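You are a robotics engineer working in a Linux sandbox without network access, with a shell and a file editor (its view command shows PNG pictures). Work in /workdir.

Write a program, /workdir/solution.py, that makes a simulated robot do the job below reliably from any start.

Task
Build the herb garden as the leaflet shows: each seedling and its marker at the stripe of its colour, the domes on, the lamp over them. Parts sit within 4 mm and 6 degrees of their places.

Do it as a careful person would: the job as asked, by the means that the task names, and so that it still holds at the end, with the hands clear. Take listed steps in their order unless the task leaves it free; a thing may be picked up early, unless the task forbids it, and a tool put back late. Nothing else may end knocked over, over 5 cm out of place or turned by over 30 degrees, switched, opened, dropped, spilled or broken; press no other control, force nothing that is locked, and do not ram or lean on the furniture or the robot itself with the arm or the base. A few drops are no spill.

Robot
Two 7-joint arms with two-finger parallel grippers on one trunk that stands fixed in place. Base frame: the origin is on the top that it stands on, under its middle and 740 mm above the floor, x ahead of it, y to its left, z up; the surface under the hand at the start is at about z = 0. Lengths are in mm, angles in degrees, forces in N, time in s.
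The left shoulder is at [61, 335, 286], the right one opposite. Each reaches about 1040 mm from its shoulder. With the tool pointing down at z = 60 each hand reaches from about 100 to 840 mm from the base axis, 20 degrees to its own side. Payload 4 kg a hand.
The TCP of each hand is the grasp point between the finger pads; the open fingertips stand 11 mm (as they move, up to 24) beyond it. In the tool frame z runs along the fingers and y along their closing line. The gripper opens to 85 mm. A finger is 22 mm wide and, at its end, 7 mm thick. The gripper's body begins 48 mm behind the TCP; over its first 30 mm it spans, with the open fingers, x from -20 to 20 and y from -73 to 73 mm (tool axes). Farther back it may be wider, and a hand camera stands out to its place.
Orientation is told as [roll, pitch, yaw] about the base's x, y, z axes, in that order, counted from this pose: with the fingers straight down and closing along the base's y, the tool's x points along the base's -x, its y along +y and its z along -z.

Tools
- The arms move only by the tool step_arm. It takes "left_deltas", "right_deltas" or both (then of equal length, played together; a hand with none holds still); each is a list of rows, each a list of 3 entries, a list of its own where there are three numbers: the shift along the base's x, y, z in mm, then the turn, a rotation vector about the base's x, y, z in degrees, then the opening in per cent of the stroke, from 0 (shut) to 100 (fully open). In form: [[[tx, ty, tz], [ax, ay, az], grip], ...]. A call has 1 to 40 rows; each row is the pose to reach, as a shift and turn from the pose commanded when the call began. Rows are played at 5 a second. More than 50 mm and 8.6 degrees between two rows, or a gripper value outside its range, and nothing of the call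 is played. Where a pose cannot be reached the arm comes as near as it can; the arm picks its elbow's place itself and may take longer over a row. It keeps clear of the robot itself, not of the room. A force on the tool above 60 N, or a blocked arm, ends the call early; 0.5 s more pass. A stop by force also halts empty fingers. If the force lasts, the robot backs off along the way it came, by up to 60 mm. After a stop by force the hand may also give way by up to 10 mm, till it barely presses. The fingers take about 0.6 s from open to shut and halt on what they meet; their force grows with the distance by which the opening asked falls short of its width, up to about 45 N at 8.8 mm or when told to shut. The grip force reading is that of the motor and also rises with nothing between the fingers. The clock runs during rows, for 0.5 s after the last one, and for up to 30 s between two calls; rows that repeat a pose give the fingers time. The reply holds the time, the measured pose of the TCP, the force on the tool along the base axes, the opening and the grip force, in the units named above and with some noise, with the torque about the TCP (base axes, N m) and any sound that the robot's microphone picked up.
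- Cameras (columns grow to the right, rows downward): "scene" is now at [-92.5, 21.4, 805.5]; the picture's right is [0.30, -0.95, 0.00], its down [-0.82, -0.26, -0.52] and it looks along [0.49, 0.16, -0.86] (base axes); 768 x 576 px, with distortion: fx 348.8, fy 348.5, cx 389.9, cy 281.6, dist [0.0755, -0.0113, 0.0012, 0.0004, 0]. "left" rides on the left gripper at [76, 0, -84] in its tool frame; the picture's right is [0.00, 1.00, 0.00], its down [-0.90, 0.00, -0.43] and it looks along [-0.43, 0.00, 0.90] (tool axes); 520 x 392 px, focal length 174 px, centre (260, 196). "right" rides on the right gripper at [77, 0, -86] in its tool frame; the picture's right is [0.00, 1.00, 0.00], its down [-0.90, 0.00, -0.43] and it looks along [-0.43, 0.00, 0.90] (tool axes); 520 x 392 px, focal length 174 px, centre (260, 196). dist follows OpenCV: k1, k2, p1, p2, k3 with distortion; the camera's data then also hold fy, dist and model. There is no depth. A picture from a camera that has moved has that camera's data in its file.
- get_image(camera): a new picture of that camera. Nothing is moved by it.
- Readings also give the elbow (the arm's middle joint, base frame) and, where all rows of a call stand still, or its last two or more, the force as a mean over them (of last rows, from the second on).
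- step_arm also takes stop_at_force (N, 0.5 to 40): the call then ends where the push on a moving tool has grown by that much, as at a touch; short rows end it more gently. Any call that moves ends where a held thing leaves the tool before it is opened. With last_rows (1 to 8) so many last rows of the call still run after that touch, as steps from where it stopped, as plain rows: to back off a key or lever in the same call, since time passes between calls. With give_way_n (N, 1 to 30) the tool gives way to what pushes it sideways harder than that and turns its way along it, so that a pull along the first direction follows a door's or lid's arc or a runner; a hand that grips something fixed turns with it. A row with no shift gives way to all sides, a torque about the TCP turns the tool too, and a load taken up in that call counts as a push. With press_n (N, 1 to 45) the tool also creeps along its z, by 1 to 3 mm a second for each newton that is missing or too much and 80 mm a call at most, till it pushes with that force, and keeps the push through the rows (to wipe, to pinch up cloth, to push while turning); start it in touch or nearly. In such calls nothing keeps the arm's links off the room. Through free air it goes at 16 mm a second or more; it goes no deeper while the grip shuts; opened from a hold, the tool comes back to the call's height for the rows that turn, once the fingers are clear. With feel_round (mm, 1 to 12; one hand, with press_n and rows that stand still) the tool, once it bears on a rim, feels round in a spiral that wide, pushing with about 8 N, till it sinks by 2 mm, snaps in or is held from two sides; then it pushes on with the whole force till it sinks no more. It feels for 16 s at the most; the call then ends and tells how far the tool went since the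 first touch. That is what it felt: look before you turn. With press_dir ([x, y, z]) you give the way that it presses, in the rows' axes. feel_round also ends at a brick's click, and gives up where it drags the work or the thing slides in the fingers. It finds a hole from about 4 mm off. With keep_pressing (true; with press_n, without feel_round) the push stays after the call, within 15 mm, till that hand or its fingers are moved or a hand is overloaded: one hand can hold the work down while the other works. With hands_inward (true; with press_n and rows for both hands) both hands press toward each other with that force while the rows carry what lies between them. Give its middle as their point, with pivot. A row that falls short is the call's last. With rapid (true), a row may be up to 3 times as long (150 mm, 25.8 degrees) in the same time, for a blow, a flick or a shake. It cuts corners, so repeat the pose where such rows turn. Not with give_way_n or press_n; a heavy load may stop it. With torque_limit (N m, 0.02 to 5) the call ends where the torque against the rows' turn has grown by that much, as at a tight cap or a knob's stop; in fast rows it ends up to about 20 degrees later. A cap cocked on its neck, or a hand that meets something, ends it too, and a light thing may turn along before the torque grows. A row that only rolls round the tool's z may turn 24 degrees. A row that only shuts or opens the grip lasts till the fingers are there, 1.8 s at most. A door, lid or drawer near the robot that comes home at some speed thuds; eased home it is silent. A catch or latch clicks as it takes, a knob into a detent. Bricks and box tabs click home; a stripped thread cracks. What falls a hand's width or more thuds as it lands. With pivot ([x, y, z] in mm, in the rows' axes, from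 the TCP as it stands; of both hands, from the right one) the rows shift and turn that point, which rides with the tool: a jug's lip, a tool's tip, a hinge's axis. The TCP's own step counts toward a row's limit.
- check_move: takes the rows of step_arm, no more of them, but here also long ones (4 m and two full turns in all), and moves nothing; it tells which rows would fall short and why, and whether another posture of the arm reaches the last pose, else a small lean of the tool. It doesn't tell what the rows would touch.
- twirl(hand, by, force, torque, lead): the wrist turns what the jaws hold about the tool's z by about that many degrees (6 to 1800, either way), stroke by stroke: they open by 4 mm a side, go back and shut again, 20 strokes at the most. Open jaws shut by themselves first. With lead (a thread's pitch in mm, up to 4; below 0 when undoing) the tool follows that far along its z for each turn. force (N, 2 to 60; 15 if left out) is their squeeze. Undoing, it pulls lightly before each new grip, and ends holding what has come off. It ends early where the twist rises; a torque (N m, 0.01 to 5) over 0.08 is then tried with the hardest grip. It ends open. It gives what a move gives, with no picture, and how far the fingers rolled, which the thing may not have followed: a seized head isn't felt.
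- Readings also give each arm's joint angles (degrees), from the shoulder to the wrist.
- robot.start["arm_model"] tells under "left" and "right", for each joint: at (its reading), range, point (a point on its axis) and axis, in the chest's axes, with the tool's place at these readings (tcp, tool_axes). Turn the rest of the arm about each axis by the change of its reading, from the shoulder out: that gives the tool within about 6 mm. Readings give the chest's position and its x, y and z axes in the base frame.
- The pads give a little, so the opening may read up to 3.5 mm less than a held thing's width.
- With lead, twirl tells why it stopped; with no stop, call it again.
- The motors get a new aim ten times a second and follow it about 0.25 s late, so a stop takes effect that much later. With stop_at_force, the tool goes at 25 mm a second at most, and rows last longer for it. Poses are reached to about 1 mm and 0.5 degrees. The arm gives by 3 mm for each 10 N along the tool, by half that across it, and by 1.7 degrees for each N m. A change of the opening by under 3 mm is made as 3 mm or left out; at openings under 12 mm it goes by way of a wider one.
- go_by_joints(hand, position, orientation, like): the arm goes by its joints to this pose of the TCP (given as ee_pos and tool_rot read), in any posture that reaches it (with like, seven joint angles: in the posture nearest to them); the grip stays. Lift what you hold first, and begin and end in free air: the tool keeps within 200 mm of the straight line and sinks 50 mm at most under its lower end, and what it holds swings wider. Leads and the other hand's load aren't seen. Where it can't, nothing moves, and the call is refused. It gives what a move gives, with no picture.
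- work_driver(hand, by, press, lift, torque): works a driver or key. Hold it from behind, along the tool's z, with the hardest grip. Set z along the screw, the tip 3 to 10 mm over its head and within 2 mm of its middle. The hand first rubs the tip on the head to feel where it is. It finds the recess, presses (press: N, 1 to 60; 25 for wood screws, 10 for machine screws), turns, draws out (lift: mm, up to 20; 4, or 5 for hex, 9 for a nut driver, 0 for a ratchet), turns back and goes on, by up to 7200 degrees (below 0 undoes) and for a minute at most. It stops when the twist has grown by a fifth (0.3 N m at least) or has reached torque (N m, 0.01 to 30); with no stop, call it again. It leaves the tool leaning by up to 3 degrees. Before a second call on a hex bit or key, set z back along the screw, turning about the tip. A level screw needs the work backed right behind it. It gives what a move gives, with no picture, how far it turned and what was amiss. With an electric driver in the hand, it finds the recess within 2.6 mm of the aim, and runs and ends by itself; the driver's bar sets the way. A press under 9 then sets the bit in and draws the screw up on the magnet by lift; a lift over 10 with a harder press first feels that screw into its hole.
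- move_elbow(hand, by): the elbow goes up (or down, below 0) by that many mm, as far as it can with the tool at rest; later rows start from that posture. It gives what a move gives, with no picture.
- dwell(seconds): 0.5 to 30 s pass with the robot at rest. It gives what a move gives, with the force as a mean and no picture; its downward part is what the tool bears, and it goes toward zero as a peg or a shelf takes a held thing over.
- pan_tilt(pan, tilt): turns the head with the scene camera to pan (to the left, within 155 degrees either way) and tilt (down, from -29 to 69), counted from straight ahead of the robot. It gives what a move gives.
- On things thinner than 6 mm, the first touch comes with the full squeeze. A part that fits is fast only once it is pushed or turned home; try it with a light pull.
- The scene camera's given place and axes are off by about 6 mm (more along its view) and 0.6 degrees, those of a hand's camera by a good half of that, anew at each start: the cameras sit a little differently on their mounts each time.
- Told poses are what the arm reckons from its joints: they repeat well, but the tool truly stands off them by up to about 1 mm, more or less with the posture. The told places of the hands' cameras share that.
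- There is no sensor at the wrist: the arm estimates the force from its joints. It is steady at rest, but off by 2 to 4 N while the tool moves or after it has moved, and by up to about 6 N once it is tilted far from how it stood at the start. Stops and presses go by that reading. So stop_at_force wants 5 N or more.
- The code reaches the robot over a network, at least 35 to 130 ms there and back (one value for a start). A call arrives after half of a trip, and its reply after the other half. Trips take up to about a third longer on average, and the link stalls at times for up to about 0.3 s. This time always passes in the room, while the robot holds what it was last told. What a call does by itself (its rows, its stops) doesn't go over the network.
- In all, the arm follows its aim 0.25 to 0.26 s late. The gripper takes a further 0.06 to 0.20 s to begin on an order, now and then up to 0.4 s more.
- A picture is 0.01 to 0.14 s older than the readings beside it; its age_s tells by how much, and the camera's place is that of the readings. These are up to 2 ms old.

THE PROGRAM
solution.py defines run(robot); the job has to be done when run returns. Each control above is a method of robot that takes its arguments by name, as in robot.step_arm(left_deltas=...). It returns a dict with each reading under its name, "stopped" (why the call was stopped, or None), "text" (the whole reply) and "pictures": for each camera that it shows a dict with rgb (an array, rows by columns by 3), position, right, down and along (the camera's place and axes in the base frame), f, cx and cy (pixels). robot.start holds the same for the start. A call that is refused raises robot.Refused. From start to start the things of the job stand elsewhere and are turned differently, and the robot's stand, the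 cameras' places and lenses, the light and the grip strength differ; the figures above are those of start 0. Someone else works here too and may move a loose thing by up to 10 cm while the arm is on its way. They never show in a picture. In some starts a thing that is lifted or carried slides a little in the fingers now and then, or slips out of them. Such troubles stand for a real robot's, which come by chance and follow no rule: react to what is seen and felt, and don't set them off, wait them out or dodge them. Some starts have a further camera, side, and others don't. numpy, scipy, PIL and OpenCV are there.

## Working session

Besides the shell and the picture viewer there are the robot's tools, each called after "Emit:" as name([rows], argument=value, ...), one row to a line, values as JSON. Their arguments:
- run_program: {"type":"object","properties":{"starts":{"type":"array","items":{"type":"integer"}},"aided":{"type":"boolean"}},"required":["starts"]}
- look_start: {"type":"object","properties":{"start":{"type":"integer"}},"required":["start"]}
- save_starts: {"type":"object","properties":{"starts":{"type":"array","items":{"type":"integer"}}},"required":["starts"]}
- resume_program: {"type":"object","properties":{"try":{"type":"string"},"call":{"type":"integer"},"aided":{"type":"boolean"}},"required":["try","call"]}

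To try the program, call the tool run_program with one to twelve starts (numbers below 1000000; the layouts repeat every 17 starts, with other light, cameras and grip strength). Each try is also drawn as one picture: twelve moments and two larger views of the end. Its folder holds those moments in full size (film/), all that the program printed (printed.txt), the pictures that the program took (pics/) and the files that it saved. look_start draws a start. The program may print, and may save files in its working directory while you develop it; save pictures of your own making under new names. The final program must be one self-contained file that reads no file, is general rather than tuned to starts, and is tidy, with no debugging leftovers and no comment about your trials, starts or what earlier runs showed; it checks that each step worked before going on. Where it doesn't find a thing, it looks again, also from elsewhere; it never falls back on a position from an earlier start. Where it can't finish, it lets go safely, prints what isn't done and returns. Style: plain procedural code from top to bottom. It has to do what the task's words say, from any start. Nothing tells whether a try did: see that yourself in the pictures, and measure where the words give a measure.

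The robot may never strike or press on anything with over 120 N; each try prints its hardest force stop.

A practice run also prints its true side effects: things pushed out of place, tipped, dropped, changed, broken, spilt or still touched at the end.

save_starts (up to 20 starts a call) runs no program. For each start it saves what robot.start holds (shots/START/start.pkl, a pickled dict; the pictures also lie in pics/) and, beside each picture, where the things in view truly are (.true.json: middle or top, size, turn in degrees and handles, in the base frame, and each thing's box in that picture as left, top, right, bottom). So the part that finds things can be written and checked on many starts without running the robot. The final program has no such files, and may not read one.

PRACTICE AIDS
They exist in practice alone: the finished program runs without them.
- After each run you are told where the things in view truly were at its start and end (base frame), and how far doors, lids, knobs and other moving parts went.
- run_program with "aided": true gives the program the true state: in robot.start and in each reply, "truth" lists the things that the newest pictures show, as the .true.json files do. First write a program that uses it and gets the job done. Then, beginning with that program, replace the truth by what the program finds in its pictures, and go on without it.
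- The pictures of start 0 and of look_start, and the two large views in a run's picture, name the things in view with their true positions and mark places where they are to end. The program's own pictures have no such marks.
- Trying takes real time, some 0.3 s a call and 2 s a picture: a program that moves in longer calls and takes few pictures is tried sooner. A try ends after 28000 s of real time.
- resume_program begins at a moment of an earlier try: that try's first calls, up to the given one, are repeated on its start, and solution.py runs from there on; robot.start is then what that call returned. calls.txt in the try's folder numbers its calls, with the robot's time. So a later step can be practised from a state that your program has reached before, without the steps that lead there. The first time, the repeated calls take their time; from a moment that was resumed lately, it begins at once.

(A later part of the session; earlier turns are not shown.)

```bash
cd /workdir && cat src/a_frames.py src/d_motion.py src/e_survey.py
```

```text
"""Build the herb garden in the order of its leaflet.

The hands' cameras survey the table and calibrate themselves on what they see.
Each part is then looked at, picked up, measured in the fingers, set into its
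place under a force guard and checked in a further picture.
Lengths are in mm, angles in degrees, forces in N; poses are 4 x 4 matrices.
"""
import functools
import itertools
import time

import cv2
import numpy as np
from scipy import ndimage
from scipy.spatial import ConvexHull
from scipy.spatial.transform import Rotation

HANDS = ("left", "right")
state = {}      # the robot, its last reply, the grips, the camera mounts, the map of the table
parts = {}      # name -> {"model", "pose", "on": the part or hand that carries it}


# ---------------------------------------------------------------- poses

def pose(x=0., y=0., z=0., yaw=0., pitch=0., roll=0.):
    T = np.eye(4)
    T[:3, :3] = Rotation.from_euler("xyz", [roll, pitch, yaw], degrees=True).as_matrix()
    T[:3, 3] = x, y, z
    return T


def twist(step):
    """The pose of a shift and a rotation vector."""
    T = np.eye(4)
    T[:3, :3] = Rotation.from_rotvec(step[3:], degrees=True).as_matrix()
    T[:3, 3] = step[:3]
    return T


def difference(A, B):
    """The shift and the rotation vector that lead from pose A to pose B, in base axes."""
    turn = Rotation.from_matrix(B[:3, :3] @ A[:3, :3].T).as_rotvec(degrees=True)
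    return np.r_[B[:3, 3] - A[:3, 3], turn]


def displaced(T, step):
    """A pose after a shift and a turn about its own origin, both in base axes."""
    moved = twist(np.r_[step, 0., 0., 0.][:6])
    moved[:3, :3] = moved[:3, :3] @ T[:3, :3]
    moved[:3, 3] += T[:3, 3]
    return moved


def raised(T, height):
    return T + height * np.outer([0., 0., 1., 0.], [0., 0., 0., 1.])


def inverse(T):
    return np.linalg.inv(T)


def apply(T, points):
    return np.asarray(points, float) @ T[:3, :3].T + T[:3, 3]


def norm(vectors):
    return np.linalg.norm(vectors, axis=-1)


def unit(vectors):
    return vectors / np.maximum(norm(vectors), 1e-9)[..., None]


def bearing(vector):
    return np.degrees(np.arctan2(vector[..., 1], vector[..., 0]))


def wrap(angle):
    return (angle + 180.) % 360. - 180.


def tilt(T):
    return np.degrees(np.arccos(np.clip(T[..., 2, 2], -1., 1.)))




# ---------------------------------------------------------------- where the parts are

def relocate(name, T):
    """Give a part a new pose; whatever sits on it goes along."""
    change = T @ inverse(parts[name]["pose"])
    for other, part in parts.items():
        if part["on"] == name:
            relocate(other, change @ part["pose"])
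    parts[name]["pose"] = T


def root(name):
    """The lowest part of the stack that a part belongs to."""
    return root(parts[name]["on"]) if parts[name]["on"] in parts else name


def load(hand):
    return next((name for name, part in parts.items() if part["on"] == hand), None)


def held(hand):
    """The pose of a hand's load in its tool frame."""
    return inverse(state["tool"][hand]) @ parts[load(hand)]["pose"]


# ---------------------------------------------------------------- room round the arms

def partner(hand):
    return HANDS[1 - HANDS.index(hand)]


def room(points, names):
    """How far each point is from the table, the walls, the clutter and those of these parts that rest."""
    distance = np.minimum(points[:, 2], clutter_distance(points))
    x, y, z = np.ascontiguousarray(points.T)
    for part in (parts[name] for name in names if parts[name]["on"] not in HANDS):
        corners = apply(part["pose"], corners_of(part["model"]))
        low, high = corners.min(0) - 45, corners.max(0) + 45
        close = np.flatnonzero((x > low[0]) & (x < high[0]) & (y > low[1]) & (y < high[1]) & (z < high[2]))
        local = apply(inverse(part["pose"]), points[close])
        for piece in solids(part["model"]) if len(close) else ():
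            gaps = (piece["planes"][:, :3] @ local.T + piece["planes"][:, 3:]).max(0)
            distance[close] = np.minimum(distance[close], gaps)
    return np.minimum(distance, -off_table(points, walls=True))


def arm_points(hand, T):
    """Points along the upper arm, the forearm and the hand, ending at the camera."""
    joints = [SHOULDER[hand], *posture(hand, T)[1:], T[..., :3, 3] - 30 * T[..., :3, 2]]
    links = [a + share * (b - a) for a, b in zip(joints, joints[1:]) for share in (0.25, 0.5, 0.75, 1.)]
    return np.stack(links + [T[..., :3, :] @ [60., 0., -110., 1.]], -2)


@functools.cache
def hand_points(width):
    """Points on the hand in the tool frame, and the room that each of them needs."""
    pads, links = finger_spans(width)
    groups = [(skin(pads, 8), 0.), (skin(links, 14), 3.), (skin(HAND_BODY, 20), 9.)]
    return np.vstack([np.c_[points, np.full(len(points), need)] for points, need in groups])


def margins(hand, poses, width, cargo=(), obstacles=parts, other="rest"):
    """For each tool pose, the room to spare at many points of the hand, its cargo and the arm.

    other: whether the other arm is taken at its "rest" or where its "tool" now is.
    """
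    points = np.vstack([hand_points(width), np.pad(np.reshape(cargo, (-1, 3)), ((0, 0), (0, 1)))])
    spare = room(np.vstack([apply(T, points[:, :3]) for T in poses]), obstacles).reshape(len(poses), -1) - points[:, 3]
    arms, shoulder = arm_points(hand, np.array(poses))[:, 3:].reshape(-1, 3), SHOULDER[partner(hand)]
    rival = np.vstack([arm_points(partner(hand), state[other][partner(hand)]), shoulder, shoulder - [0., 0., 100.]])
    around = np.minimum(clutter_distance(arms), -off_table(arms, walls=True)).reshape(len(poses), -1)[:, :7] - 65
    apart = np.minimum(norm(arms[:, None] - rival).min(1) - 140, norm(arms[:, :2]) - 85).reshape(len(poses), -1)
    return np.hstack([spare, around, apart])


def choose_rest(hand):
    """Give an arm the free resting pose that lies farthest out on its own side."""
    for azimuth in range(50, -1, -5):
        state["rest"][hand] = from_polar(hand, [SIDE[hand] * azimuth, 290., 340., SIDE[hand] * -60., 0., 0.])
        if margins(hand, [state["rest"][hand]], STROKE).min() > 10:
            return


def cargo_points(name):
    """Points on the edges of a part, in its own frame."""
    return np.vstack([piece["corners"] if piece["edges"] is None else piece["edges"][:, :3]
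                      for piece in parts[name]["model"]])


# ---------------------------------------------------------------- moving

RADII = ((0, 999), (300, 400), (480, 999), (0, 240))    # bounds on the wrist's radius round the shoulder


def take_readings(reply):
    """Note where the tools are. The aim, from which rows count, is drawn toward the measured pose."""
    state["reply"] = reply
    for hand in HANDS:
        T = pose(*reply[hand + "_ee_pos"], *reply[hand + "_tool_rot"][::-1]) @ TOLD_DOWN
        if load(hand):
            relocate(load(hand), T @ held(hand))
        error = difference(state["aim"].get(hand, T), T)
        state["tool"][hand], state["aim"][hand] = T, displaced(T, -0.7 * error * (norm(error) < 2.))


def width_of(hand):
    return state["reply"][hand + "_grip_width"]


def holds(hand):
    return state["reply"][hand + "_gripper_force"] > 1.3 and width_of(hand) > 1.5


def mark_lost(name):
    parts[name].update(on=None, lost=True)


def follow(hand, poses, **options):
    """Lead the tool through these poses; returns why it was stopped, if it was."""
    while poses:
        steps = [difference(state["aim"][hand], T).tolist() for T in poses[:40]]
        rows, done = [[step[:3], step[3:], state["grip"][hand]] for step in steps], len(steps)
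        state["aim"][hand] = poses[done - 1]
        take_readings(state["robot"].step_arm(**{hand + "_deltas": rows}, **options))
        stopped = state["reply"]["stopped"]
        if load(hand) and not holds(hand):
            mark_lost(load(hand))
            raise RuntimeError("it has slipped out of the fingers")
        if stopped and "left the tool" not in stopped:
            return stopped
        if stopped:     # the fingers still hold what they should
            done = 1 + np.argmin([norm(difference(state["tool"][hand], T)) for T in poses[:done]])
        poses = poses[done:]
    return None


def spaced(path, step, turn):
    """Poses along a path from 0 to 1, at most step and turn apart."""
    fine = [path(u) for u in np.linspace(0., 1., 9)]
    gaps = np.array([difference(A, B) for A, B in zip(fine, fine[1:])])
    count = int(8 * max(norm(gaps[:, :3]).max() / step, norm(gaps[:, 3:]).max() / turn)) + 1
    return [path(k / count) for k in range(1, count + 1)]


def line(A, B, step):
    return spaced(lambda u: displaced(A, u * difference(A, B)), step, min(step, 7.))


def slide(hand, goal, step=30., **options):
    return follow(hand, line(state["aim"][hand], goal, step), **options)


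def creep(hand, goal, step=5., force=10.):
    """Go straight to a pose slowly, stopping at a touch."""
    return slide(hand, goal, step, stop_at_force=force)


def set_grip(hand, width):
    state["grip"][hand] = float(np.clip(100 * width / STROKE, 0., 100.))
    follow(hand, [state["aim"][hand]] * 2)


def routes(hand, start, goal, width=STROKE, cargo=(), obstacles=parts, other="rest"):
    """Free ways between two poses, each roomier than the last: up, round the shoulder and down."""
    given = margins(hand, [start, goal], width, cargo, obstacles, other).min(0) - 3
    a, b, most = to_polar(hand, start), to_polar(hand, goal), 0.
    for height, radii in itertools.product(np.arange(max(a[2], b[2]), 520., 35.), RADII):
        reach = np.sqrt(715 ** 2 - (height + 24) ** 2)
        vias = [np.r_[p[0], min(np.clip(p[1], *radii), reach), height, p[3:]] for p in (a, b)]
        poses = []
        for p, q in zip([a] + vias, vias + [b]):
            if norm(q - p) > 0.5:
                poses += spaced(lambda u: from_polar(hand, p + u * (q - p)), 36. if len(cargo) else 44., 7.5)
                poses.append(poses[-1])
        poses = poses[:-1] or [goal]
        if strain(hand, np.array(poses)).max() < 100 + strain(hand, start):
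            spare = margins(hand, poses, width, cargo, obstacles, other).min(0)
            tightest = spare[spare < given].min(initial=20.)
            if tightest > most + 2:
                most = tightest
                yield poses
            if most >= 18:
                return


def cargo_of(hand):
    """Points on a hand's load in its tool frame."""
    return apply(held(hand), cargo_points(load(hand))) if load(hand) else ()


def way_to(hand, goal):
    """The best route of a hand as it now stands, with its load; None if there is none."""
    width = width_of(hand) if load(hand) else state["grip"][hand] * STROKE / 100
    return [None, *routes(hand, state["tool"][hand], goal, width, cargo_of(hand), parts, "tool")][-1]


def go_by_joints(hand, goal):
    orientation = Rotation.from_matrix((goal @ TOLD_DOWN)[:3, :3]).as_euler("xyz", degrees=True)
    take_readings(state["robot"].go_by_joints(hand=hand, position=goal[:3, 3].tolist(), orientation=orientation.tolist(),
                                              like=posture(hand, goal)[0].tolist()))


def elbow_astray(hand, inward, outward):
    """Whether the elbow has wandered from the top of its circle by more than this."""
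    drift = np.array(state["reply"][hand + "_elbow"]) - posture(hand, state["tool"][hand])[1]
    return norm(drift) > inward or drift[1] * SIDE[hand] > outward


def retrace(hand, poses):
    """Go back along a route from its pose that lies nearest to the tool."""
    reached = np.argmin([norm(difference(state["tool"][hand], T)) for T in poses])
    follow(hand, line(state["aim"][hand], poses[reached], 20.) + poses[:reached][::-1])


def go(hand, goal):
    """Follow a free route in short stretches, so that the elbow cannot swing out toward a wall unnoticed."""
    if elbow_astray(hand, 100., 45.) and not load(hand) and rests(partner(hand)):
        high = raised(state["tool"][hand], max(0., 280. - state["tool"][hand][2, 3]))
        if strain(hand, high) < 100 and margins(hand, [high], STROKE).min() > 40:
            slide(hand, high, 44.)
            go_by_joints(hand, high)
    poses = way_to(hand, goal)
    if poses is None and goal is not state["rest"][hand]:
        retire(hand)
        poses = way_to(hand, goal)
    if poses is None:
        raise RuntimeError(f"no free way for the {hand} hand")
    start = state["aim"][hand]
    for stretch in np.array_split(poses, 1 + len(poses) // 11):
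        stopped = follow(hand, list(stretch))
        if stopped or norm(difference(state["tool"][hand], stretch[-1])[:3]) > 10:
            retrace(hand, [start] + poses)
            raise RuntimeError(f"the {hand} hand did not arrive: {stopped or 'it is held up'}")
        if elbow_astray(hand, 170., 70.):
            take_readings(state["robot"].move_elbow(hand=hand, by=150.))


def rests(hand):
    return norm(difference(state["tool"][hand], state["rest"][hand])) < 15


def retire(hand):
    if not rests(hand):
        go(hand, state["rest"][hand])


def travel(hand, goal):
    """Take a hand through free air to a pose, once the other one is at rest."""
    retire(partner(hand))
    go(hand, goal)


def snapshot(hand):
    """Take a picture. Where the tool is told to be from its camera is averaged over all pictures."""
    picture = state["robot"].get_image(camera=hand)["pictures"][hand]
    state["offsets"][hand].append(inverse(told_camera(picture)) @ state["tool"][hand])
    last = state["offsets"][hand][-1]
    state["tool_in_camera"][hand] = displaced(last, np.median([difference(last, T) for T in state["offsets"][hand]], 0))
    view = make_view(hand, picture, width_of(hand))
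    carve(view)
    return view


# ---------------------------------------------------------------- looking round

def look_at(point, distance, hands=HANDS, earlier=()):
    """Take a picture of a point from a free place, and from another side than the earlier views."""
    options = []
    for hand, heading, lean in itertools.product(hands, range(0, 360, 20), (-15., 0., 15.)):
        T = pose(yaw=heading, pitch=lean) @ CAMERA_AHEAD
        T[:3, 3] = point - apply(T @ inverse(state["tool_in_camera"][hand]), [0., -0.1 * distance, distance])
        away = difference(state["tool"][hand], T)
        likeness = sum(max(0., 100. - norm(difference(view["tool"], T)[3:])) for view in earlier)
        options.append((strain(hand, T) + 0.01 * norm(away[:3]) + 0.02 * norm(away[3:]) + 0.1 * (likeness + abs(lean)),
                        hand, T))
    for _, hand, T in sorted(options, key=rating):
        if strain(hand, T) < 60 and margins(hand, [T], STROKE).min() > 25 and any(routes(hand, state["rest"][hand], T)):
            state["grip"][hand] = 100.
            travel(hand, T)
            return snapshot(hand)
    return None


def hiding_places(near):
    """Points of the table to look at: unexplained low things first, then a grid, the nearest first."""
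    clutter_distance(np.zeros((1, 3)))
    heights = (state["clutter"] < 0).sum(2)
    labels, count = ndimage.label(heights > 0)
    lumps = [GRID_CORNER[:2] + CELL * np.argwhere(labels == i).mean(0) for i in range(1, count + 1)
             if heights[labels == i].max() * CELL < 150]
    grid = np.array(list(itertools.product(np.arange(80., 800., 220.), np.arange(-880., 900., 220.))))
    spots = sorted(grid[off_table(grid) < 0], key=lambda spot: norm(spot - near[:2]))
    return [np.r_[spot, 30.] for spot in lumps + spots]


def missing():
    return [name for kind in WANTED for name in names_of(kind) if name not in parts]


def survey_from_above():
    """Bring both arms into their upright posture and picture the table from above."""
    for hand in sorted(HANDS, key=lambda hand: SIDE[hand] * state["tool"][hand][1, 3]):
        state["rest"][hand] = from_polar(hand, [0., 330., 330., -SIDE[hand] * 100., 0., 0.])
        go_by_joints(hand, state["rest"][hand])
    views = [snapshot(hand) for hand in HANDS]
    for hand in HANDS:
        travel(hand, from_polar(hand, [-SIDE[hand] * 40., 400., 340., 0., 0., 0.]))
        views.append(snapshot(hand))
        for y in (60., 280., 500., 720.):
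            row = (pose(x, SIDE[hand] * y, 355.) @ CAMERA_AHEAD for x in np.arange(640., 380., -20.))
            lookout = next((T for T in row if strain(hand, T) < 6 and margins(hand, [T], STROKE).min() > 25), None)
            if lookout is not None and way_to(hand, lookout):
                travel(hand, lookout)
                views.append(snapshot(hand))
        state["rest"][hand] = from_polar(hand, [0., 330., 340., 0., 0., 0.])
        retire(hand)
        views.append(snapshot(hand))
    return views


def read_colours(views, name, patches):
    """The herb whose colour each of three patches on a part has; by hue, purple < red < yellow."""
    for attempt in range(5):
        hues = [[], [], []]
        for view, (i, patch) in itertools.product(views, enumerate(patches)):
            area = paint(view, [patch], parts[name]["pose"], np.zeros(view["clear"].shape, np.uint8)) > 0
            hue, strength, _ = cv2.cvtColor(view["image"], cv2.COLOR_RGB2HSV)[area & view["clear"]].T
            hues[i] += list(wrap(hue[strength > 0.25]))
        if min(map(len, hues)) > 30:
            middles = [np.median(hue) for hue in hues]
            if np.diff(np.sort(middles)).min() > 12:
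                return [("thyme", "basil", "chives")[rank] for rank in np.argsort(np.argsort(middles))]
        view = look_at(apply(parts[name]["pose"], patches[1]["middle"]), 260., earlier=views[len(views) - attempt:])
        views += [view] if view else []
    raise RuntimeError(f"the colours on the {name} cannot be read")


def survey():
    """Find every part, calibrate the cameras and read the colours; returns the herbs in the deck's order."""
    views = survey_from_above()
    take_stock(views)
    adjust(views, 2.)
    for view in views:
        carve(view)
    for hand in HANDS:
        choose_rest(hand)
    for spot in hiding_places(np.array([300., 0.])):
        view = missing() and look_at(spot, 330.)
        if view:
            views.append(view)
            take_stock(views)
    if missing():
        raise RuntimeError("not found: " + ", ".join(missing()))
    for hand in HANDS:
        close = []
        for distance in (250., 230., 250.):
            view = look_at(apply(parts["tank"]["pose"], [0., 0., 40.]), distance, [hand], close)
            close += [view] if view else []
        views += close
    calibrate(views)
    state["calibrated"] = True
    stripes = [box((x - 17, x + 17), (STRIPE_Y - 5, STRIPE_Y + 5), (5, 6)) for x in STATIONS]
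    herbs = read_colours(views, "deck", stripes)
    markers = read_colours(views, "full rack", MODELS["full rack"][2:])
    rack = parts.pop("full rack")["pose"]
    parts["rack"] = dict(model=MODELS["rack"], pose=rack, on=None)
    contents = [(herb + " marker", pose(x, 0., 8.)) for herb, x in zip(markers, RACK_SLOTS)]
    for name, place in contents + [("post", pose(RACK_POST, 0., 6.))]:
        parts[name] = dict(model=MODELS[name], pose=rack @ place, on="rack")
    return herbs
```

```bash
cd /workdir && cat src/b_models.py; cat tmp/t23.py tmp/dry.py tmp/x_drop.py tmp/hook.py tmp/ed.py build.py; cat tmp/layouts.txt
```

```text
# ---------------------------------------------------------------- shapes
# A model is a list of convex pieces. A row of a piece's "edges" holds a point, the edge's
# direction, the normals of the two faces that meet there and the radius of its rounding.

def edge_rows(points, along, normal_a, normal_b, rounding=0.):
    columns = [np.broadcast_to(v, np.shape(points)) for v in (points, along, normal_a, normal_b)]
    return np.hstack(columns + [np.full((len(points), 1), rounding)])


def stations(a, b):
    """Points spread between a and b, clear of both ends."""
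    count = int(np.ceil(norm(b - a) ** 0.7 * 0.7))
    return a + np.outer((np.arange(count) + 0.75) / (count + 0.5), b - a)


def spokes(count):
    angles = np.arange(count) * 2 * np.pi / count
    return np.c_[np.cos(angles), np.sin(angles), np.zeros(count)]


def convex(corners, colour, edges, **more):
    planes = np.unique(ConvexHull(corners).equations.round(4), axis=0)
    middle = (corners.min(0) + corners.max(0)) / 2
    return dict(corners=corners, planes=planes, middle=middle, radius=norm(corners - middle).max(),
                colour=colour, edges=np.vstack(edges), **more)


def box(x, y, z, colour=None, rounding=0.):
    low, high = np.sort(np.array([x, y, z], float)).T
    middle, half, axes = (low + high) / 2, (high - low) / 2 - rounding, np.eye(3)
    edges = []
    for axis, sign_a, sign_b in itertools.product(range(3), (-1, 1), (-1, 1)):
        a, b = sign_a * axes[axis - 1], sign_b * axes[axis - 2]
        centre, arm = middle + (a + b) * half, axes[axis] * half
        edges.append(edge_rows(stations(centre - arm, centre + arm), axes[axis], a, b, rounding))
    return convex(np.array(list(itertools.product(x, y, z)), float), colour, edges)


def plate(contour, thickness, colour, rounding):
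    """An upright flat piece from its (x, z) contour, counterclockwise."""
    corners, face = np.insert(np.array(contour, float), 1, 0., axis=1), np.array([0., thickness / 2, 0.])
    sides = np.roll(corners, -1, axis=0) - corners
    normals, edges = unit(np.cross(sides, -face)), []
    for corner, side, normal, before in zip(corners, sides, normals, np.roll(normals, 1, axis=0)):
        edges.append(edge_rows(stations(corner - face, corner + face), unit(face), normal, before, rounding))
        edges += [edge_rows(stations(corner, corner + side) + out, unit(side), normal, unit(out), rounding)
                  for out in (face, -face)]
    return convex(np.vstack([corners + face, corners - face]), colour, edges)


def lathe(profile, colour=None, at=(0., 0.), rounding=0.):
    """A round piece from its (radius, height) profile, bottom first."""
    profile, foot, up = np.array(profile, float), np.r_[at, 0.], np.array([0., 0., 1.])
    slopes = unit(np.diff(profile, axis=0))
    normals = np.vstack([[0., -1.], slopes[:, ::-1] * [1, -1], [0., 1.]])
    out, edges = spokes(int(profile[:, 0].max() * 1.2) + 12), []
    for (radius, z), below, above in zip(profile, normals, normals[1:]):
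        edges.append(edge_rows(foot + radius * out + z * up, np.cross(up, out),
                               below[0] * out + below[1] * up, above[0] * out + above[1] * up, rounding))
    corners = np.vstack([foot + radius * spokes(14) + z * up for radius, z in profile])
    return convex(corners, colour, edges, profile=profile, foot=foot)


def mark(corners, colour=None):
    """An outline on a level face that looks up: a hole, a slot or a stripe."""
    corners, up = np.array(corners, float), [0., 0., 1.]
    sides = zip(corners, np.roll(corners, -1, axis=0))
    if len(corners) > 4:
        edges = [edge_rows(corners, unit(np.roll(corners, -1, axis=0) - np.roll(corners, 1, axis=0)), up, up)]
    else:
        edges = [edge_rows(stations(a, b), unit(b - a), up, up) for a, b in sides]
    return dict(corners=corners, middle=corners.mean(0), colour=colour, edges=np.vstack(edges))


def round_mark(x, y, z, radius, colour=None):
    return mark(np.array([x, y, z]) + radius * spokes(int(radius * 1.2) + 12), colour)


def square_mark(x, y, z, length, width):
    return mark([(x + i * length / 2, y + j * width / 2, z) for i, j in ((-1, -1), (1, -1), (1, 1), (-1, 1))])


def solids(model):
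    return [piece for piece in model if "planes" in piece]


# ---------------------------------------------------------------- the kit
# Each part's origin lies in the middle of its underside; the tank's socket is on its +y side.

HERBS = {"basil": "red", "thyme": "purple", "chives": "yellow"}
STATIONS = (-80., 0., 80.)              # x of the deck's holes, stripes and slots
HOLE_Y, STRIPE_Y, SLOT_Y = 12., -27.6, -42.
RING, SOCKET_Y, LAMP_ARM = (118., 36.), 74.3, 62.
RACK_SLOTS, RACK_POST = (-52., 0., 52.), -102.
OUTLINE_ONLY = 0.01                     # a rounded edge shows only where it bounds the silhouette
WOODINESS = np.array([[1.5], [0.], [-1.5]])     # red less blue: blind to the green and black edges of the socket


def seedling_model(colour):
    return [lathe([(19, 33), (19, 58)], colour), lathe([(14.6, 0), (19, 33)]),
            round_mark(0, 0, 58, 16.1, "other"), dict(lathe([(7, 58), (15, 72), (13, 81)]), edges=None)]


def marker_model(colour):
    stem = [(-3.4, 0), (3.4, 0), (6.6, 4.6), (6.6, 22), (-6.6, 22), (-6.6, 4.6)]
    return [box((-16.2, 16.2), (-2, 2), (24.4, 50.6), colour, OUTLINE_ONLY),
            box((-16.2, 16.2), (-4.7, 4.7), (22, 24.4), colour, OUTLINE_ONLY), plate(stem, 2.5, colour, OUTLINE_ONLY)]


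def post_model(x=0., z=0.):
    return [box((x - 7, x + 7), (-7, 7), (z, z + 190), "wood", 1.)]


def rack_model():
    return [box((-127, 83), (-25, 25), (0, 30), "wood")]


MODELS = {
    "tank": [box((-140, 140), (side * 58.3, side * 62.3), (0, 62), "green", 1.8) for side in (-1, 1)]
    + [box((side * 136, side * 140), (-62.3, 62.3), (0, 62), "green", 1.8) for side in (-1, 1)]
    + [dict(box((-138, 138), (-60, 60), (0, 4), "green"), edges=None),
       box((-12.4, 12.4), (SOCKET_Y - 12.4, SOCKET_Y + 12.4), (0, 56.5), "green"),
       square_mark(0, SOCKET_Y, 56.5, 15, 15),
       lathe([(16, 4), (16, 25)], "green", RING), round_mark(*RING, 25, 13.6)],
    "deck": [box((-135, 135), (-57.5, 57.5), (0, 6), "white"), round_mark(*RING, 6, 5.6)]
    + [box((x - 3, x + 3), (-51, -21), (6, 22), "white", 1.) for x in (-40, 40)]
    + [round_mark(x, HOLE_Y, 6, 24, "other") for x in STATIONS]
    + [square_mark(x, STRIPE_Y, 6, 34, 10) for x in STATIONS]
    + [square_mark(x, SLOT_Y, 6, 15.2, 4.3) for x in STATIONS],
    "float": [lathe([(12.5, 0), (12.5, 16)], "white"), lathe([(3.5, 16), (3.5, 74)], "orange")],
    "pot": [lathe([(18.7, 0), (23.5, 38)], "clay"), lathe([(28, 38), (28, 41)], "clay"),
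            lathe([(23.5, 41), (23.5, 52)], "clay"), round_mark(0, 0, 52, 20)],
    "dome": [lathe([(28.3, 0), (28.3, 44), (26, 51), (22.6, 55), (17, 59)], "clear", rounding=OUTLINE_ONLY)],
    "lamp": [box((-110, 110), (-16, 16), (0, 25), "green", 3.5),
             box((-12.4, 12.4), (14, LAMP_ARM - 12.4), (13, 25), "green"),
             box((-12.4, 12.4), (LAMP_ARM - 12.4, LAMP_ARM + 12.4), (0, 25), "green")],
    "post": [dict(post_model()[0], channels=WOODINESS)],
    "rack": rack_model(),
    "full rack": rack_model() + post_model(RACK_POST, 6.)
    + [box((x - 16.2, x + 16.2), (-2, 2), (32.4, 58.6)) for x in RACK_SLOTS],
    "robot": [lathe([(54, 0), (54, 58)]), box((-55, 48), (-32, 32), (58, 115)), lathe([(18, 115), (18, 900)]),
              lathe([(48, 0), (48, 330)], at=(60, 330)), lathe([(48, 0), (48, 330)], at=(60, -330))],
}
MODELS.update({herb + " seedling": seedling_model(colour) for herb, colour in HERBS.items()})
MODELS.update({herb + " marker": marker_model(colour) for herb, colour in HERBS.items()})


# ---------------------------------------------------------------- the robot's build

SHOULDER = {"left": np.array([60., 330., 286.]), "right": np.array([60., -330., 286.])}
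SIDE = {"left": 1, "right": -1}
JOINT_SIGNS = {"left": np.array([-1, 1, 1, 1, 1, 1, 1]), "right": np.array([1, 1, -1, 1, -1, 1, -1])}
UPPER_ARM, FOREARM, HAND_LENGTH = 421., 314.5, 309.5
TOLD_DOWN = np.diag([-1., 1., -1., 1.])     # the tool's axes where its orientation reads zero
CAMERA_AHEAD = np.diag([1., -1., -1., 1.])  # fingers down, the camera on the +x side
STROKE = 85.


def fingertip(width):
    """How far the fingertips stand beyond the TCP at this opening."""
    return np.sqrt(57.15 ** 2 - (width / 2 - 5.5) ** 2) - 32.8


def finger_spans(width):
    """The x, y and z spans in the tool frame of both pads and of the links behind them."""
    tip, gap = fingertip(width), width / 2
    pad = [((-11, 11), (gap, gap + 7.5), (tip - 38, tip)), ((-11, 11), (gap + 7, gap + 14), (tip - 45, tip - 7))]
    links = [((-20, 20), (gap + 2, gap + 26), (-48, tip - 42)), ((-20, 20), (0, 58 + width * 0.18), (-95, -48))]
    return [[(x, (side * y[0], side * y[1]), z) for x, y, z in spans for side in (-1, 1)] for spans in (pad, links)]


HAND_BODY = [((-40, 40), (-38, 38), (-140, -75)), ((-62, -30), (-20, 20), (-140, -87)),
             ((52, 105), (-28, 28), (-140, -82)), ((-46, 85), (-48, 48), (-190, -140))]


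def skin(spans, spacing):
    """Points on the faces of boxes."""
    points = []
    for span in spans:
        axes = [np.linspace(a, b, int(np.ceil(abs(b - a) / spacing)) + 1) for a, b in span]
        grid = np.stack(np.meshgrid(*axes, indexing="ij"), -1)
        shell = np.ones(grid.shape[:3], bool)
        shell[1:-1, 1:-1, 1:-1] = False
        points.append(grid[shell])
    return np.vstack(points)


def posture(hand, T):
    """The joint angles with the elbow up, and the elbow's and the wrist's place, for one pose or many."""
    wrist = T[..., :3, 3] - HAND_LENGTH * T[..., :3, 2]
    arm = wrist - SHOULDER[hand]
    span, out, up = norm(arm), unit(arm * [1., 1., 0.]), np.array([0., 0., 1.])
    fold = np.clip((span ** 2 - UPPER_ARM ** 2 - FOREARM ** 2) / (2 * UPPER_ARM * FOREARM), -1., 1.)
    bend = np.arccos(fold)
    lift = np.arccos(arm[..., 2] / span) - np.arctan2(FOREARM * np.sin(bend), UPPER_ARM + FOREARM * fold)
    upper, fore, under = (out * np.sin(angle)[..., None] + up * np.cos(angle)[..., None]
                          for angle in (lift, lift + bend, lift + bend + np.pi / 2))
    local = np.stack([under, np.cross(up, out), fore], -2) @ T[..., :3, :3]
    angles = [bearing(arm), np.degrees(lift), 0 * lift, np.degrees(bend), bearing(local[..., 2]), tilt(local),
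              -bearing(local[..., 2, :])]
    return np.stack(angles, -1) * JOINT_SIGNS[hand], SHOULDER[hand] + UPPER_ARM * upper, wrist


def strain(hand, T):
    """A cost for nearing the joints' limits and the wrist's straight pose; over 100 is out of reach."""
    q = np.moveaxis(posture(hand, T)[0], -1, 0)
    spare = np.array([105 - abs(q[0]), 143.5 - q[3], (q[3] - 18) * 0.5, 80 - abs(q[4]), q[5] - 8, 114 - q[5],
                      (165 - abs(q[6])) * 0.5])
    return np.sum(np.maximum(1 - spare / 15, 0) ** 2 * 12 + np.clip(2 - spare, 0, 2) * 8 + (spare < 0) * 100, 0)


def to_polar(hand, T):
    """The wrist's azimuth and radius round the shoulder, the TCP's height, the tool's heading and leans."""
    arm = T[..., :3, 3] - HAND_LENGTH * T[..., :3, 2] - SHOULDER[hand]
    pitch, roll = np.degrees([-np.arcsin(np.clip(T[..., 2, 0], -1., 1.)), np.arctan2(-T[..., 2, 1], -T[..., 2, 2])])
    return np.array([bearing(arm), norm(arm[..., :2]), T[..., 2, 3], wrap(bearing(T[..., 0]) - bearing(arm)), pitch, roll])


def from_polar(hand, polar):
    azimuth, radius, z, heading, pitch, roll = polar
    T = pose(z=z, yaw=azimuth + heading, pitch=pitch, roll=roll) @ CAMERA_AHEAD
    T[:2, 3] = SHOULDER[hand][:2] + radius * pose(yaw=azimuth)[:2, 0] + HAND_LENGTH * T[:2, 2]
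    return T


# dry runs with a part tipped over at random near its way
import sys
argv=sys.argv[1:]; sys.argv=sys.argv[:1]
exec(open('/workdir/tmp/dry.py').read())
import copy,io,contextlib,re
seed=int(argv[0]); kinds=argv[1].split(','); runs=argv[2:]
rng=np.random.default_rng(seed)
def find(name,seats): parts[name]['lost']=False
for run in runs:
    herbs=pickle.load(open(run+'/s_float.pkl','rb'))['herbs']
    for n,h,t in leaflet(herbs):
        if kind_of(n) not in kinds or (n[-1] in '13' or n.startswith(('basil','thyme'))) and rng.random()<0.8: continue
        f=f"{run}/s_{n.replace(' ','_')}.pkl"
        try: dry_setup(f)
        except FileNotFoundError: continue
        for hh in HANDS:
            if load(hh): parts[load(hh)]['on']=None
        a=parts[n]['pose'][:2,3]; b=(parts[h]['pose']@t)[:2,3]
        st=stances(n)[1:]
        for k in range(200):
            S=st[0] if rng.random()<0.75 else st[-1]
            xy=a+(b-a)*rng.uniform(0,.8)+rng.normal(size=2)*45
            T=pose(*xy,0,rng.uniform(0,360))@S
            P=apply(T,cargo_points(n)); P[:,2]=np.maximum(P[:,2],6)
            if room(P,all_but(n)).min()>2 and off_table(P).max()<-20: break
        parts[n].update(pose=T,stance=S,on=None,lost=False)
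        t0=time.time(); buf=io.StringIO()
        with contextlib.redirect_stdout(buf): 
            state['tried']=[]; ok=succeeds(n,fetch,n,h,t)
        L=buf.getvalue().strip().split('\n')
        print(run[5:],n,T[:2,3].round().tolist(),'tilt',round(tilt(T)),'dir',round(bearing(T[:,2])),'gap',round(room(P*[1,1,0]+[0,0,25],all_but(n)).min()),'OK' if ok else 'FAIL',f'{time.time()-t0:.0f}s','|'.join(re.sub(r'\[(-?\d+, ){5}-?\d+\] |at \[.*?\] (?=lea)','',l.split('grasp '+n)[-1].strip()) for l in L),flush=True)
# dry run of the planner with perfect motion and no pictures
exec(open('/workdir/tmp/dev.py').read())
import builtins
print=builtins.print
class Mock:
    class Refused(Exception): pass
    def __init__(s): s.t=0; s.rows=0
    def reply(s,**k):
        r=dict(state['reply']); r['stopped']=None; r['t']=s.t
        for h in HANDS:
            T=k.get(h,state['tool'][h]); r[h+'_ee_pos']=T[:3,3].tolist()
            r[h+'_tool_rot']=Rotation.from_matrix((T@TOLD_DOWN)[:3,:3]).as_euler('xyz',degrees=True).tolist()
            r[h+'_elbow']=posture(h,T)[1].tolist()
            w=state['grip'][h]*STROKE/100
            r[h+'_grip_width']=max(w,s.w.get(h,0)) if w<s.w.get(h,0) else w
        return r
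    w={}
    def step_arm(s,**k):
        h='left' if 'left_deltas' in k else 'right'; s.t+=.2*len(k[h+'_deltas'])+.7
        return s.reply(**{h:state['aim'][h]})
    def go_by_joints(s,hand,position,orientation,like):
        return s.reply(**{hand:pose(*position,*orientation[::-1])@TOLD_DOWN})
def dry_setup(f):
    d=pickle.load(open(f,'rb')); load_state(d); state['robot']=Mock(); Mock.w={}; state['tried']=[]
    bare = ndimage.binary_opening(state["bare"].reshape(GRID_SHAPE)[:, :, 0], iterations=2)
    labels, count = ndimage.label(ndimage.binary_dilation(bare, iterations=3))
    state["table"] = table_sides(GRID_CORNER[:2] + CELL * np.argwhere(bare & (labels == 1 + np.argmax(np.bincount(labels.ravel())[1:]))))
    return d
def snapshot(hand): return dict(hand=hand)
def spot(view,name): return True
def review(*a): pass
def measure_load(v): return True
def sits(*a): return True
def holds(h): return True
def lower_home(hand,host,seat,depth,attempt): slide(hand,over_seat(hand,host,seat,0.)); return True
def in_plain_view(*a): return True
def take_hold(name,hand,grasp,width,gap,f=take_hold):
    Mock.w[hand]=width; return f(name,hand,grasp,width,gap)
def recognise(*a): return dict(merit=0.)
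def dry(run,only=None):
    d=dry_setup(run+'/s_float.pkl')
    if 'rest' not in state:
        state['rest']={h:from_polar(h,[0,330,340,0,0,0]) for h in HANDS}
    for h in HANDS: choose_rest(h)
    print(run,'rest',[to_polar(h,state['rest'][h])[0].round() for h in HANDS])
    for n,h,t in leaflet(d['herbs']):
        if not _install(n,h,t): print('FAILED',n); break
    print('  sim',round(state['robot'].t))
if __name__=='__main__' and len(sys.argv)>1 and sys.argv[0].endswith('dry.py'):
    for r in sys.argv[1:]: dry(r)

# ======== rehearsal of drops (practice only)
import random
DROP = dict(rows=None, todo=None, name=None)
DROP_KINDS = dict(float=.25, deck=.15, pot=.08, seedling=.08, marker=1, dome=.08, post=.25, lamp=.2)
_spy = Spy.__getattr__
def _getattr(s, m):
    f = _spy(s, m)
    if m != 'step_arm': return f
    def g(**k):
        h = 'left' if 'left_deltas' in k else 'right'
        if load(h) and DROP['rows'] is not None:
            rows = k[h + '_deltas']
            if 'stop_at_force' in k: DROP['rows'] = None
            elif len(rows) > DROP['rows']:
                n = DROP['rows']; DROP['rows'] = None; w = min(100., (width_of(h) + 30) / .85)
                more = (rows + rows[-1:] * 3)[n:n + 2]; more.append(more[-1])
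                k = {h + '_deltas': rows[:n] + [[r[0], r[1], w] for r in more]}
            else: DROP['rows'] -= len(rows)
        return f(**k)
    return g
Spy.__getattr__ = _getattr
TRUE = dict(float='water level float', deck='planting deck', pot='wick pot', dome='seedling dome', post='lamp post')
def truth_of(name):
    key = TRUE.get(kind_of(name), name)
    return [(t['centre'], t['tilt'], t['yaw']) for t in LOG['truth'] or [] if t['name'] == key or (name == 'lamp' and 'lamp' in t['name'] and 'post' not in t['name'])]
def find(name, seats, f=find):
    try: f(name, seats)
    finally:
        T = parts[name]['pose']; c = corners_of(parts[name]['model']); mid = apply(T, (c.min(0) + c.max(0)) / 2)
        tr = sorted(truth_of(name), key=lambda t: norm(np.array(t[0]) - mid))[:1]
        print(f"== found {name} #{LOG['calls']} lost {parts[name].get('lost')} on {parts[name]['on']} at {mid.round().tolist()} tilt {tilt(T):.0f} true {tr}")
def pin_down(views, name, f=pin_down):
    r = f(views, name); print(f"    pin {name} m{r[0]:.2f}", '' if r[1] is None else f"{r[1][:3, 3].round().tolist()} tilt {tilt(r[1]):.0f} {'free' if r[1] is r[2] else 'flat'}"); return r
def _install(name, host, seat):
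    if DROP['todo'] is None: DROP['todo'] = random.Random(int(abs(state['tool']['left'][0, 3]) * 1e3 + abs(parts['tank']['pose'][0, 3]) * 1e4))
    DROP['rows'] = DROP['todo'].randint(4, 19) if DROP['todo'].random() < DROP_KINDS[kind_of(name)] else None
    state['tried'] = []
    for k in range(4):
        if succeeds(name, fetch, name, host, seat):
            print(f'== ok {name} tries {k + 1}'); return True
        for hand in HANDS: succeeds(name, free_hand, hand)
    print(f'== FAILED {name}')
    parts[name]['lost'] = False
    return name not in ('deck', 'post')
def find_short(near, f=hiding_places):
    return f(near)[:(99 if not state['calibrated'] else 4)]
hiding_places = find_short
def inspect(steps): return []


# ======== development hook
import pickle, time, base64, zlib, traceback
import builtins
def print(*a):
    with open('log.txt', 'a') as f: builtins.print(*a, file=f)
    t = str(a[0])
    if not t.startswith((' ', '==')) or t.startswith('== end'): builtins.print(' '.join(map(str, a))[-260:])
LOG = dict(calls=0, t0=time.time(), pics=0, truth=None)
def snap_state():
    return dict(state={k: (np.packbits(v) if k in ('free', 'bare') else v) for k, v in state.items() if k not in ('robot', 'clutter', 'reply')},
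                reply={k: v for k, v in state['reply'].items() if k not in ('pictures', 'truth')},
                parts={n: {k: v for k, v in p.items() if k not in ('sightings', 'model')} for n, p in parts.items()})
def load_state(d):
    state.update({k: (np.unpackbits(v)[:len(GRID)].astype(bool) if k in ('free', 'bare') else v) for k, v in d['state'].items()}, clutter=None, reply=d['reply'])
    parts.clear()
    for n, p in d['parts'].items(): parts[n] = dict(p, model=MODELS[n.rstrip(' 123')])
class Spy:
    def __init__(s, robot): s.r = robot; s.start = robot.start; s.Refused = robot.Refused
    def __getattr__(s, m):
        def f(**k):
            r = getattr(s.r, m)(**k); LOG['calls'] += 1
            if m == 'get_image':
                LOG['pic'] = r['pictures'][k['camera']]; LOG['truth'] = r.get('truth')
                pickle.dump(dict(snap_state(), hand=k['camera'], pic=LOG['pic'], truth=LOG['truth']), open(f"v_{LOG['calls']:04d}.pkl", 'wb'))
                print(f"  #{LOG['calls']} picture {k['camera']}")
            elif m != 'check_move':
                h = k.get('hand') or ('left' if 'left_deltas' in k else 'right')
                print(f"  #{LOG['calls']} {m[:4]} {h[0]} t{r['t']:.0f} n{len(k.get(h + '_deltas', []))} {r[h + '_ee_pos']} {r[h + '_tool_rot']} F{r[h + '_wrist_force']} w{r[h + '_grip_width']} f{r[h + '_gripper_force']} q{np.round(r[h + '_joint angles']).astype(int).tolist()} {(r['stopped'] or '')[:110]}")
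            return r
        return f
def logged(fn, show):
    def g(*a, **k):
        t = time.time(); r = fn(*a, **k); show(r, time.time() - t, *a, **k); return r
    return g
def _rec(r, dt, view, name, spread):
    d = difference(parts[name]['pose'], r['pose'])
    print(f"    rec {name} sp{spread[0]} m{r['merit']:.2f} s{r['support']:.2f} n{r['count']:.0f} d{d.round(1).tolist()}")
recognise = logged(recognise, _rec)
def measure_load(view, f=measure_load):
    h = view['hand']; n = load(h); a = parts[n]['hold']; sup = []
    def spy(*k, f=fit):
        r = f(*k); sup.append(round(r['support'], 2)); return r
    g = globals(); keep = g['fit']; g['fit'] = spy
    try: return f(view)
    finally: g['fit'] = keep; print(f"    held {n} {np.array(sup).tolist()} d{difference(a, held(h)).round(1).tolist()}" + (' SLID' if parts[n]['hold'] is not a else ''))
def plan_move(name, host, seat, f=plan_move):
    t = time.time(); r = h, g, w, gap, stop, via = f(name, host, seat); t -= time.time(); c = choose_grasp(name, parts[name]['pose'], parts[stop]['pose'] @ via, {}); t += time.time()
    print(f"    grasp {name} c{c[0]:.0f} {h} {to_polar(h, parts[name]['pose'] @ g).round().astype(int).tolist()} at {g[:3, 3].round().astype(int).tolist()} w{w:.0f}+{gap:.0f} {time.time() - t:.1f}s" + ('' if via is seat else f" VIA {stop} {via[:3, 3].round().tolist()} {bearing(via[:, 0]):.0f} tilt {tilt(via):.0f}"))
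    return r
def plan_pinch(name, goal, f=plan_pinch):
    t = time.time(); r = h, g, w, gap = f(name, goal)
    print(f"    grasp {name} PINCH {h} {to_polar(h, parts[name]['pose'] @ g).round().astype(int).tolist()} at {g[:3, 3].round().astype(int).tolist()} w{w:.0f}+{gap:.0f} {time.time() - t:.1f}s"); return r
def plan_meeting(giver, goal, f=plan_meeting):
    t = time.time(); r = offer, g, w, gap = f(giver, goal); T = offer @ held(giver) @ g
    print(f"    grasp {load(giver)} MEET at {offer[:3, 3].round().astype(int).tolist()} leans {180 - tilt(offer):.0f} {180 - tilt(T):.0f} own {180 - tilt(g):.0f} q {posture(giver, offer)[0][4:].round().astype(int).tolist()} {posture(partner(giver), T)[0][4:].round().astype(int).tolist()} w{w:.0f}+{gap:.0f} {time.time() - t:.1f}s"); return r
def press_down(hand, host, seat, f=press_down):
    r = f(hand, host, seat); print('   depth 0', difference(parts[host]['pose'] @ seat, parts[load(hand)]['pose']).round(1), r); return r
def look_past(view, host, f=look_past):
    print('    aside from', state['tool'][view['hand']][:3, 3].round()); r = f(view, host); print('    aside seen', r); return r
def inspect(steps, f=inspect):
    print('== inspect call', LOG['calls']); r = f(steps); RESUME and RESUME['done'].clear(); return r
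calibrate = logged(calibrate, lambda r, dt, v: print('    mounts', [difference(np.eye(4), state['mount'][h]).round(2).tolist() for h in HANDS], {n: (p['pose'][:2, 3].round(1).tolist(), round(float(bearing(p['pose'][:, 0])), 1), len(p.get('sightings', []))) for n, p in parts.items()}))
_install, _run, _survey = install, run, survey
def install(name, host, seat):
    if RESUME and name in RESUME['done']: return True
    print(f"== {name} call {LOG['calls']} t {state['reply']['t']:.0f} wall {time.time() - LOG['t0']:.0f}")
    pickle.dump(dict(snap_state(), done=list(LOG['done']), herbs=LOG['herbs'], calls=LOG['calls']), open(f"s_{name.replace(' ', '_')}.pkl", 'wb'))
    ok = _install(name, host, seat); LOG['done'].append(name)
    return ok
def survey():
    if RESUME:
        reply = state['reply']; load_state(RESUME); state.setdefault('aim', {}); take_readings(reply); LOG['done'] = list(RESUME['done']); LOG['herbs'] = RESUME['herbs']; LOG['calls'] = RESUME['calls']
    else:
        LOG['done'] = []; LOG['herbs'] = _survey()
    return LOG['herbs']
def begin(robot, _begin=begin):
    if RESUME:
        state.update(robot=robot, reply=robot.start); return
    _begin(robot)
def run(robot):
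    try: _run(Spy(robot))
    except Exception: print(traceback.format_exc())
    print(f"== end t {state['reply']['t']:.0f} wall {time.time() - LOG['t0']:.0f}")
def sub(f,a,b):
    f='/workdir/src/'+f if '/' not in f else f
    s=open(f).read(); assert s.count(a)==1,(f,s.count(a),a); open(f,'w').write(s.replace(a,b))
def between(f,a,b,new):
    f='/workdir/src/'+f if '/' not in f else f
    s=open(f).read(); i=s.index(a); j=s.index(b,i) if b else len(s); open(f,'w').write(s[:i]+new+s[j:])
A,B,C,D,E,F='a_frames.py','b_models.py','c_vision.py','d_motion.py','e_survey.py','f_job.py'
import sys,glob,base64,zlib,pickle
src=''.join(open(f).read() for f in sorted(glob.glob('/workdir/src/*.py')))
args=sys.argv[1:]
if args!=['final']:
    src+=open('/workdir/tmp/hook.py').read()+'RESUME = None\n'
    for a in args:
        if a.endswith('.pkl'):
            raw=open(a,'rb').read(); print('resume at call',pickle.loads(raw)['calls'])
            src+='RESUME = pickle.loads(zlib.decompress(base64.b64decode(%r)))\n'%base64.b64encode(zlib.compress(raw)).decode()
        else: src+=open(a).read()
compile(src,'solution.py','exec'); open('/workdir/solution.py','w').write(src); print(len(src.splitlines()),'lines')
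0 runs/022_start51
1 runs/021_start52
2 runs/022_start53
3 runs/021_start54
4 runs/021_start55
5 runs/021_start56
6 runs/021_start57
7 runs/022_start58
8 runs/022_start59
9 runs/022_start60
10 runs/022_start61
11 runs/022_start62
12 runs/022_start63
13 runs/022_start47
14 runs/022_start65
15 runs/022_start66
16 runs/022_start50
```

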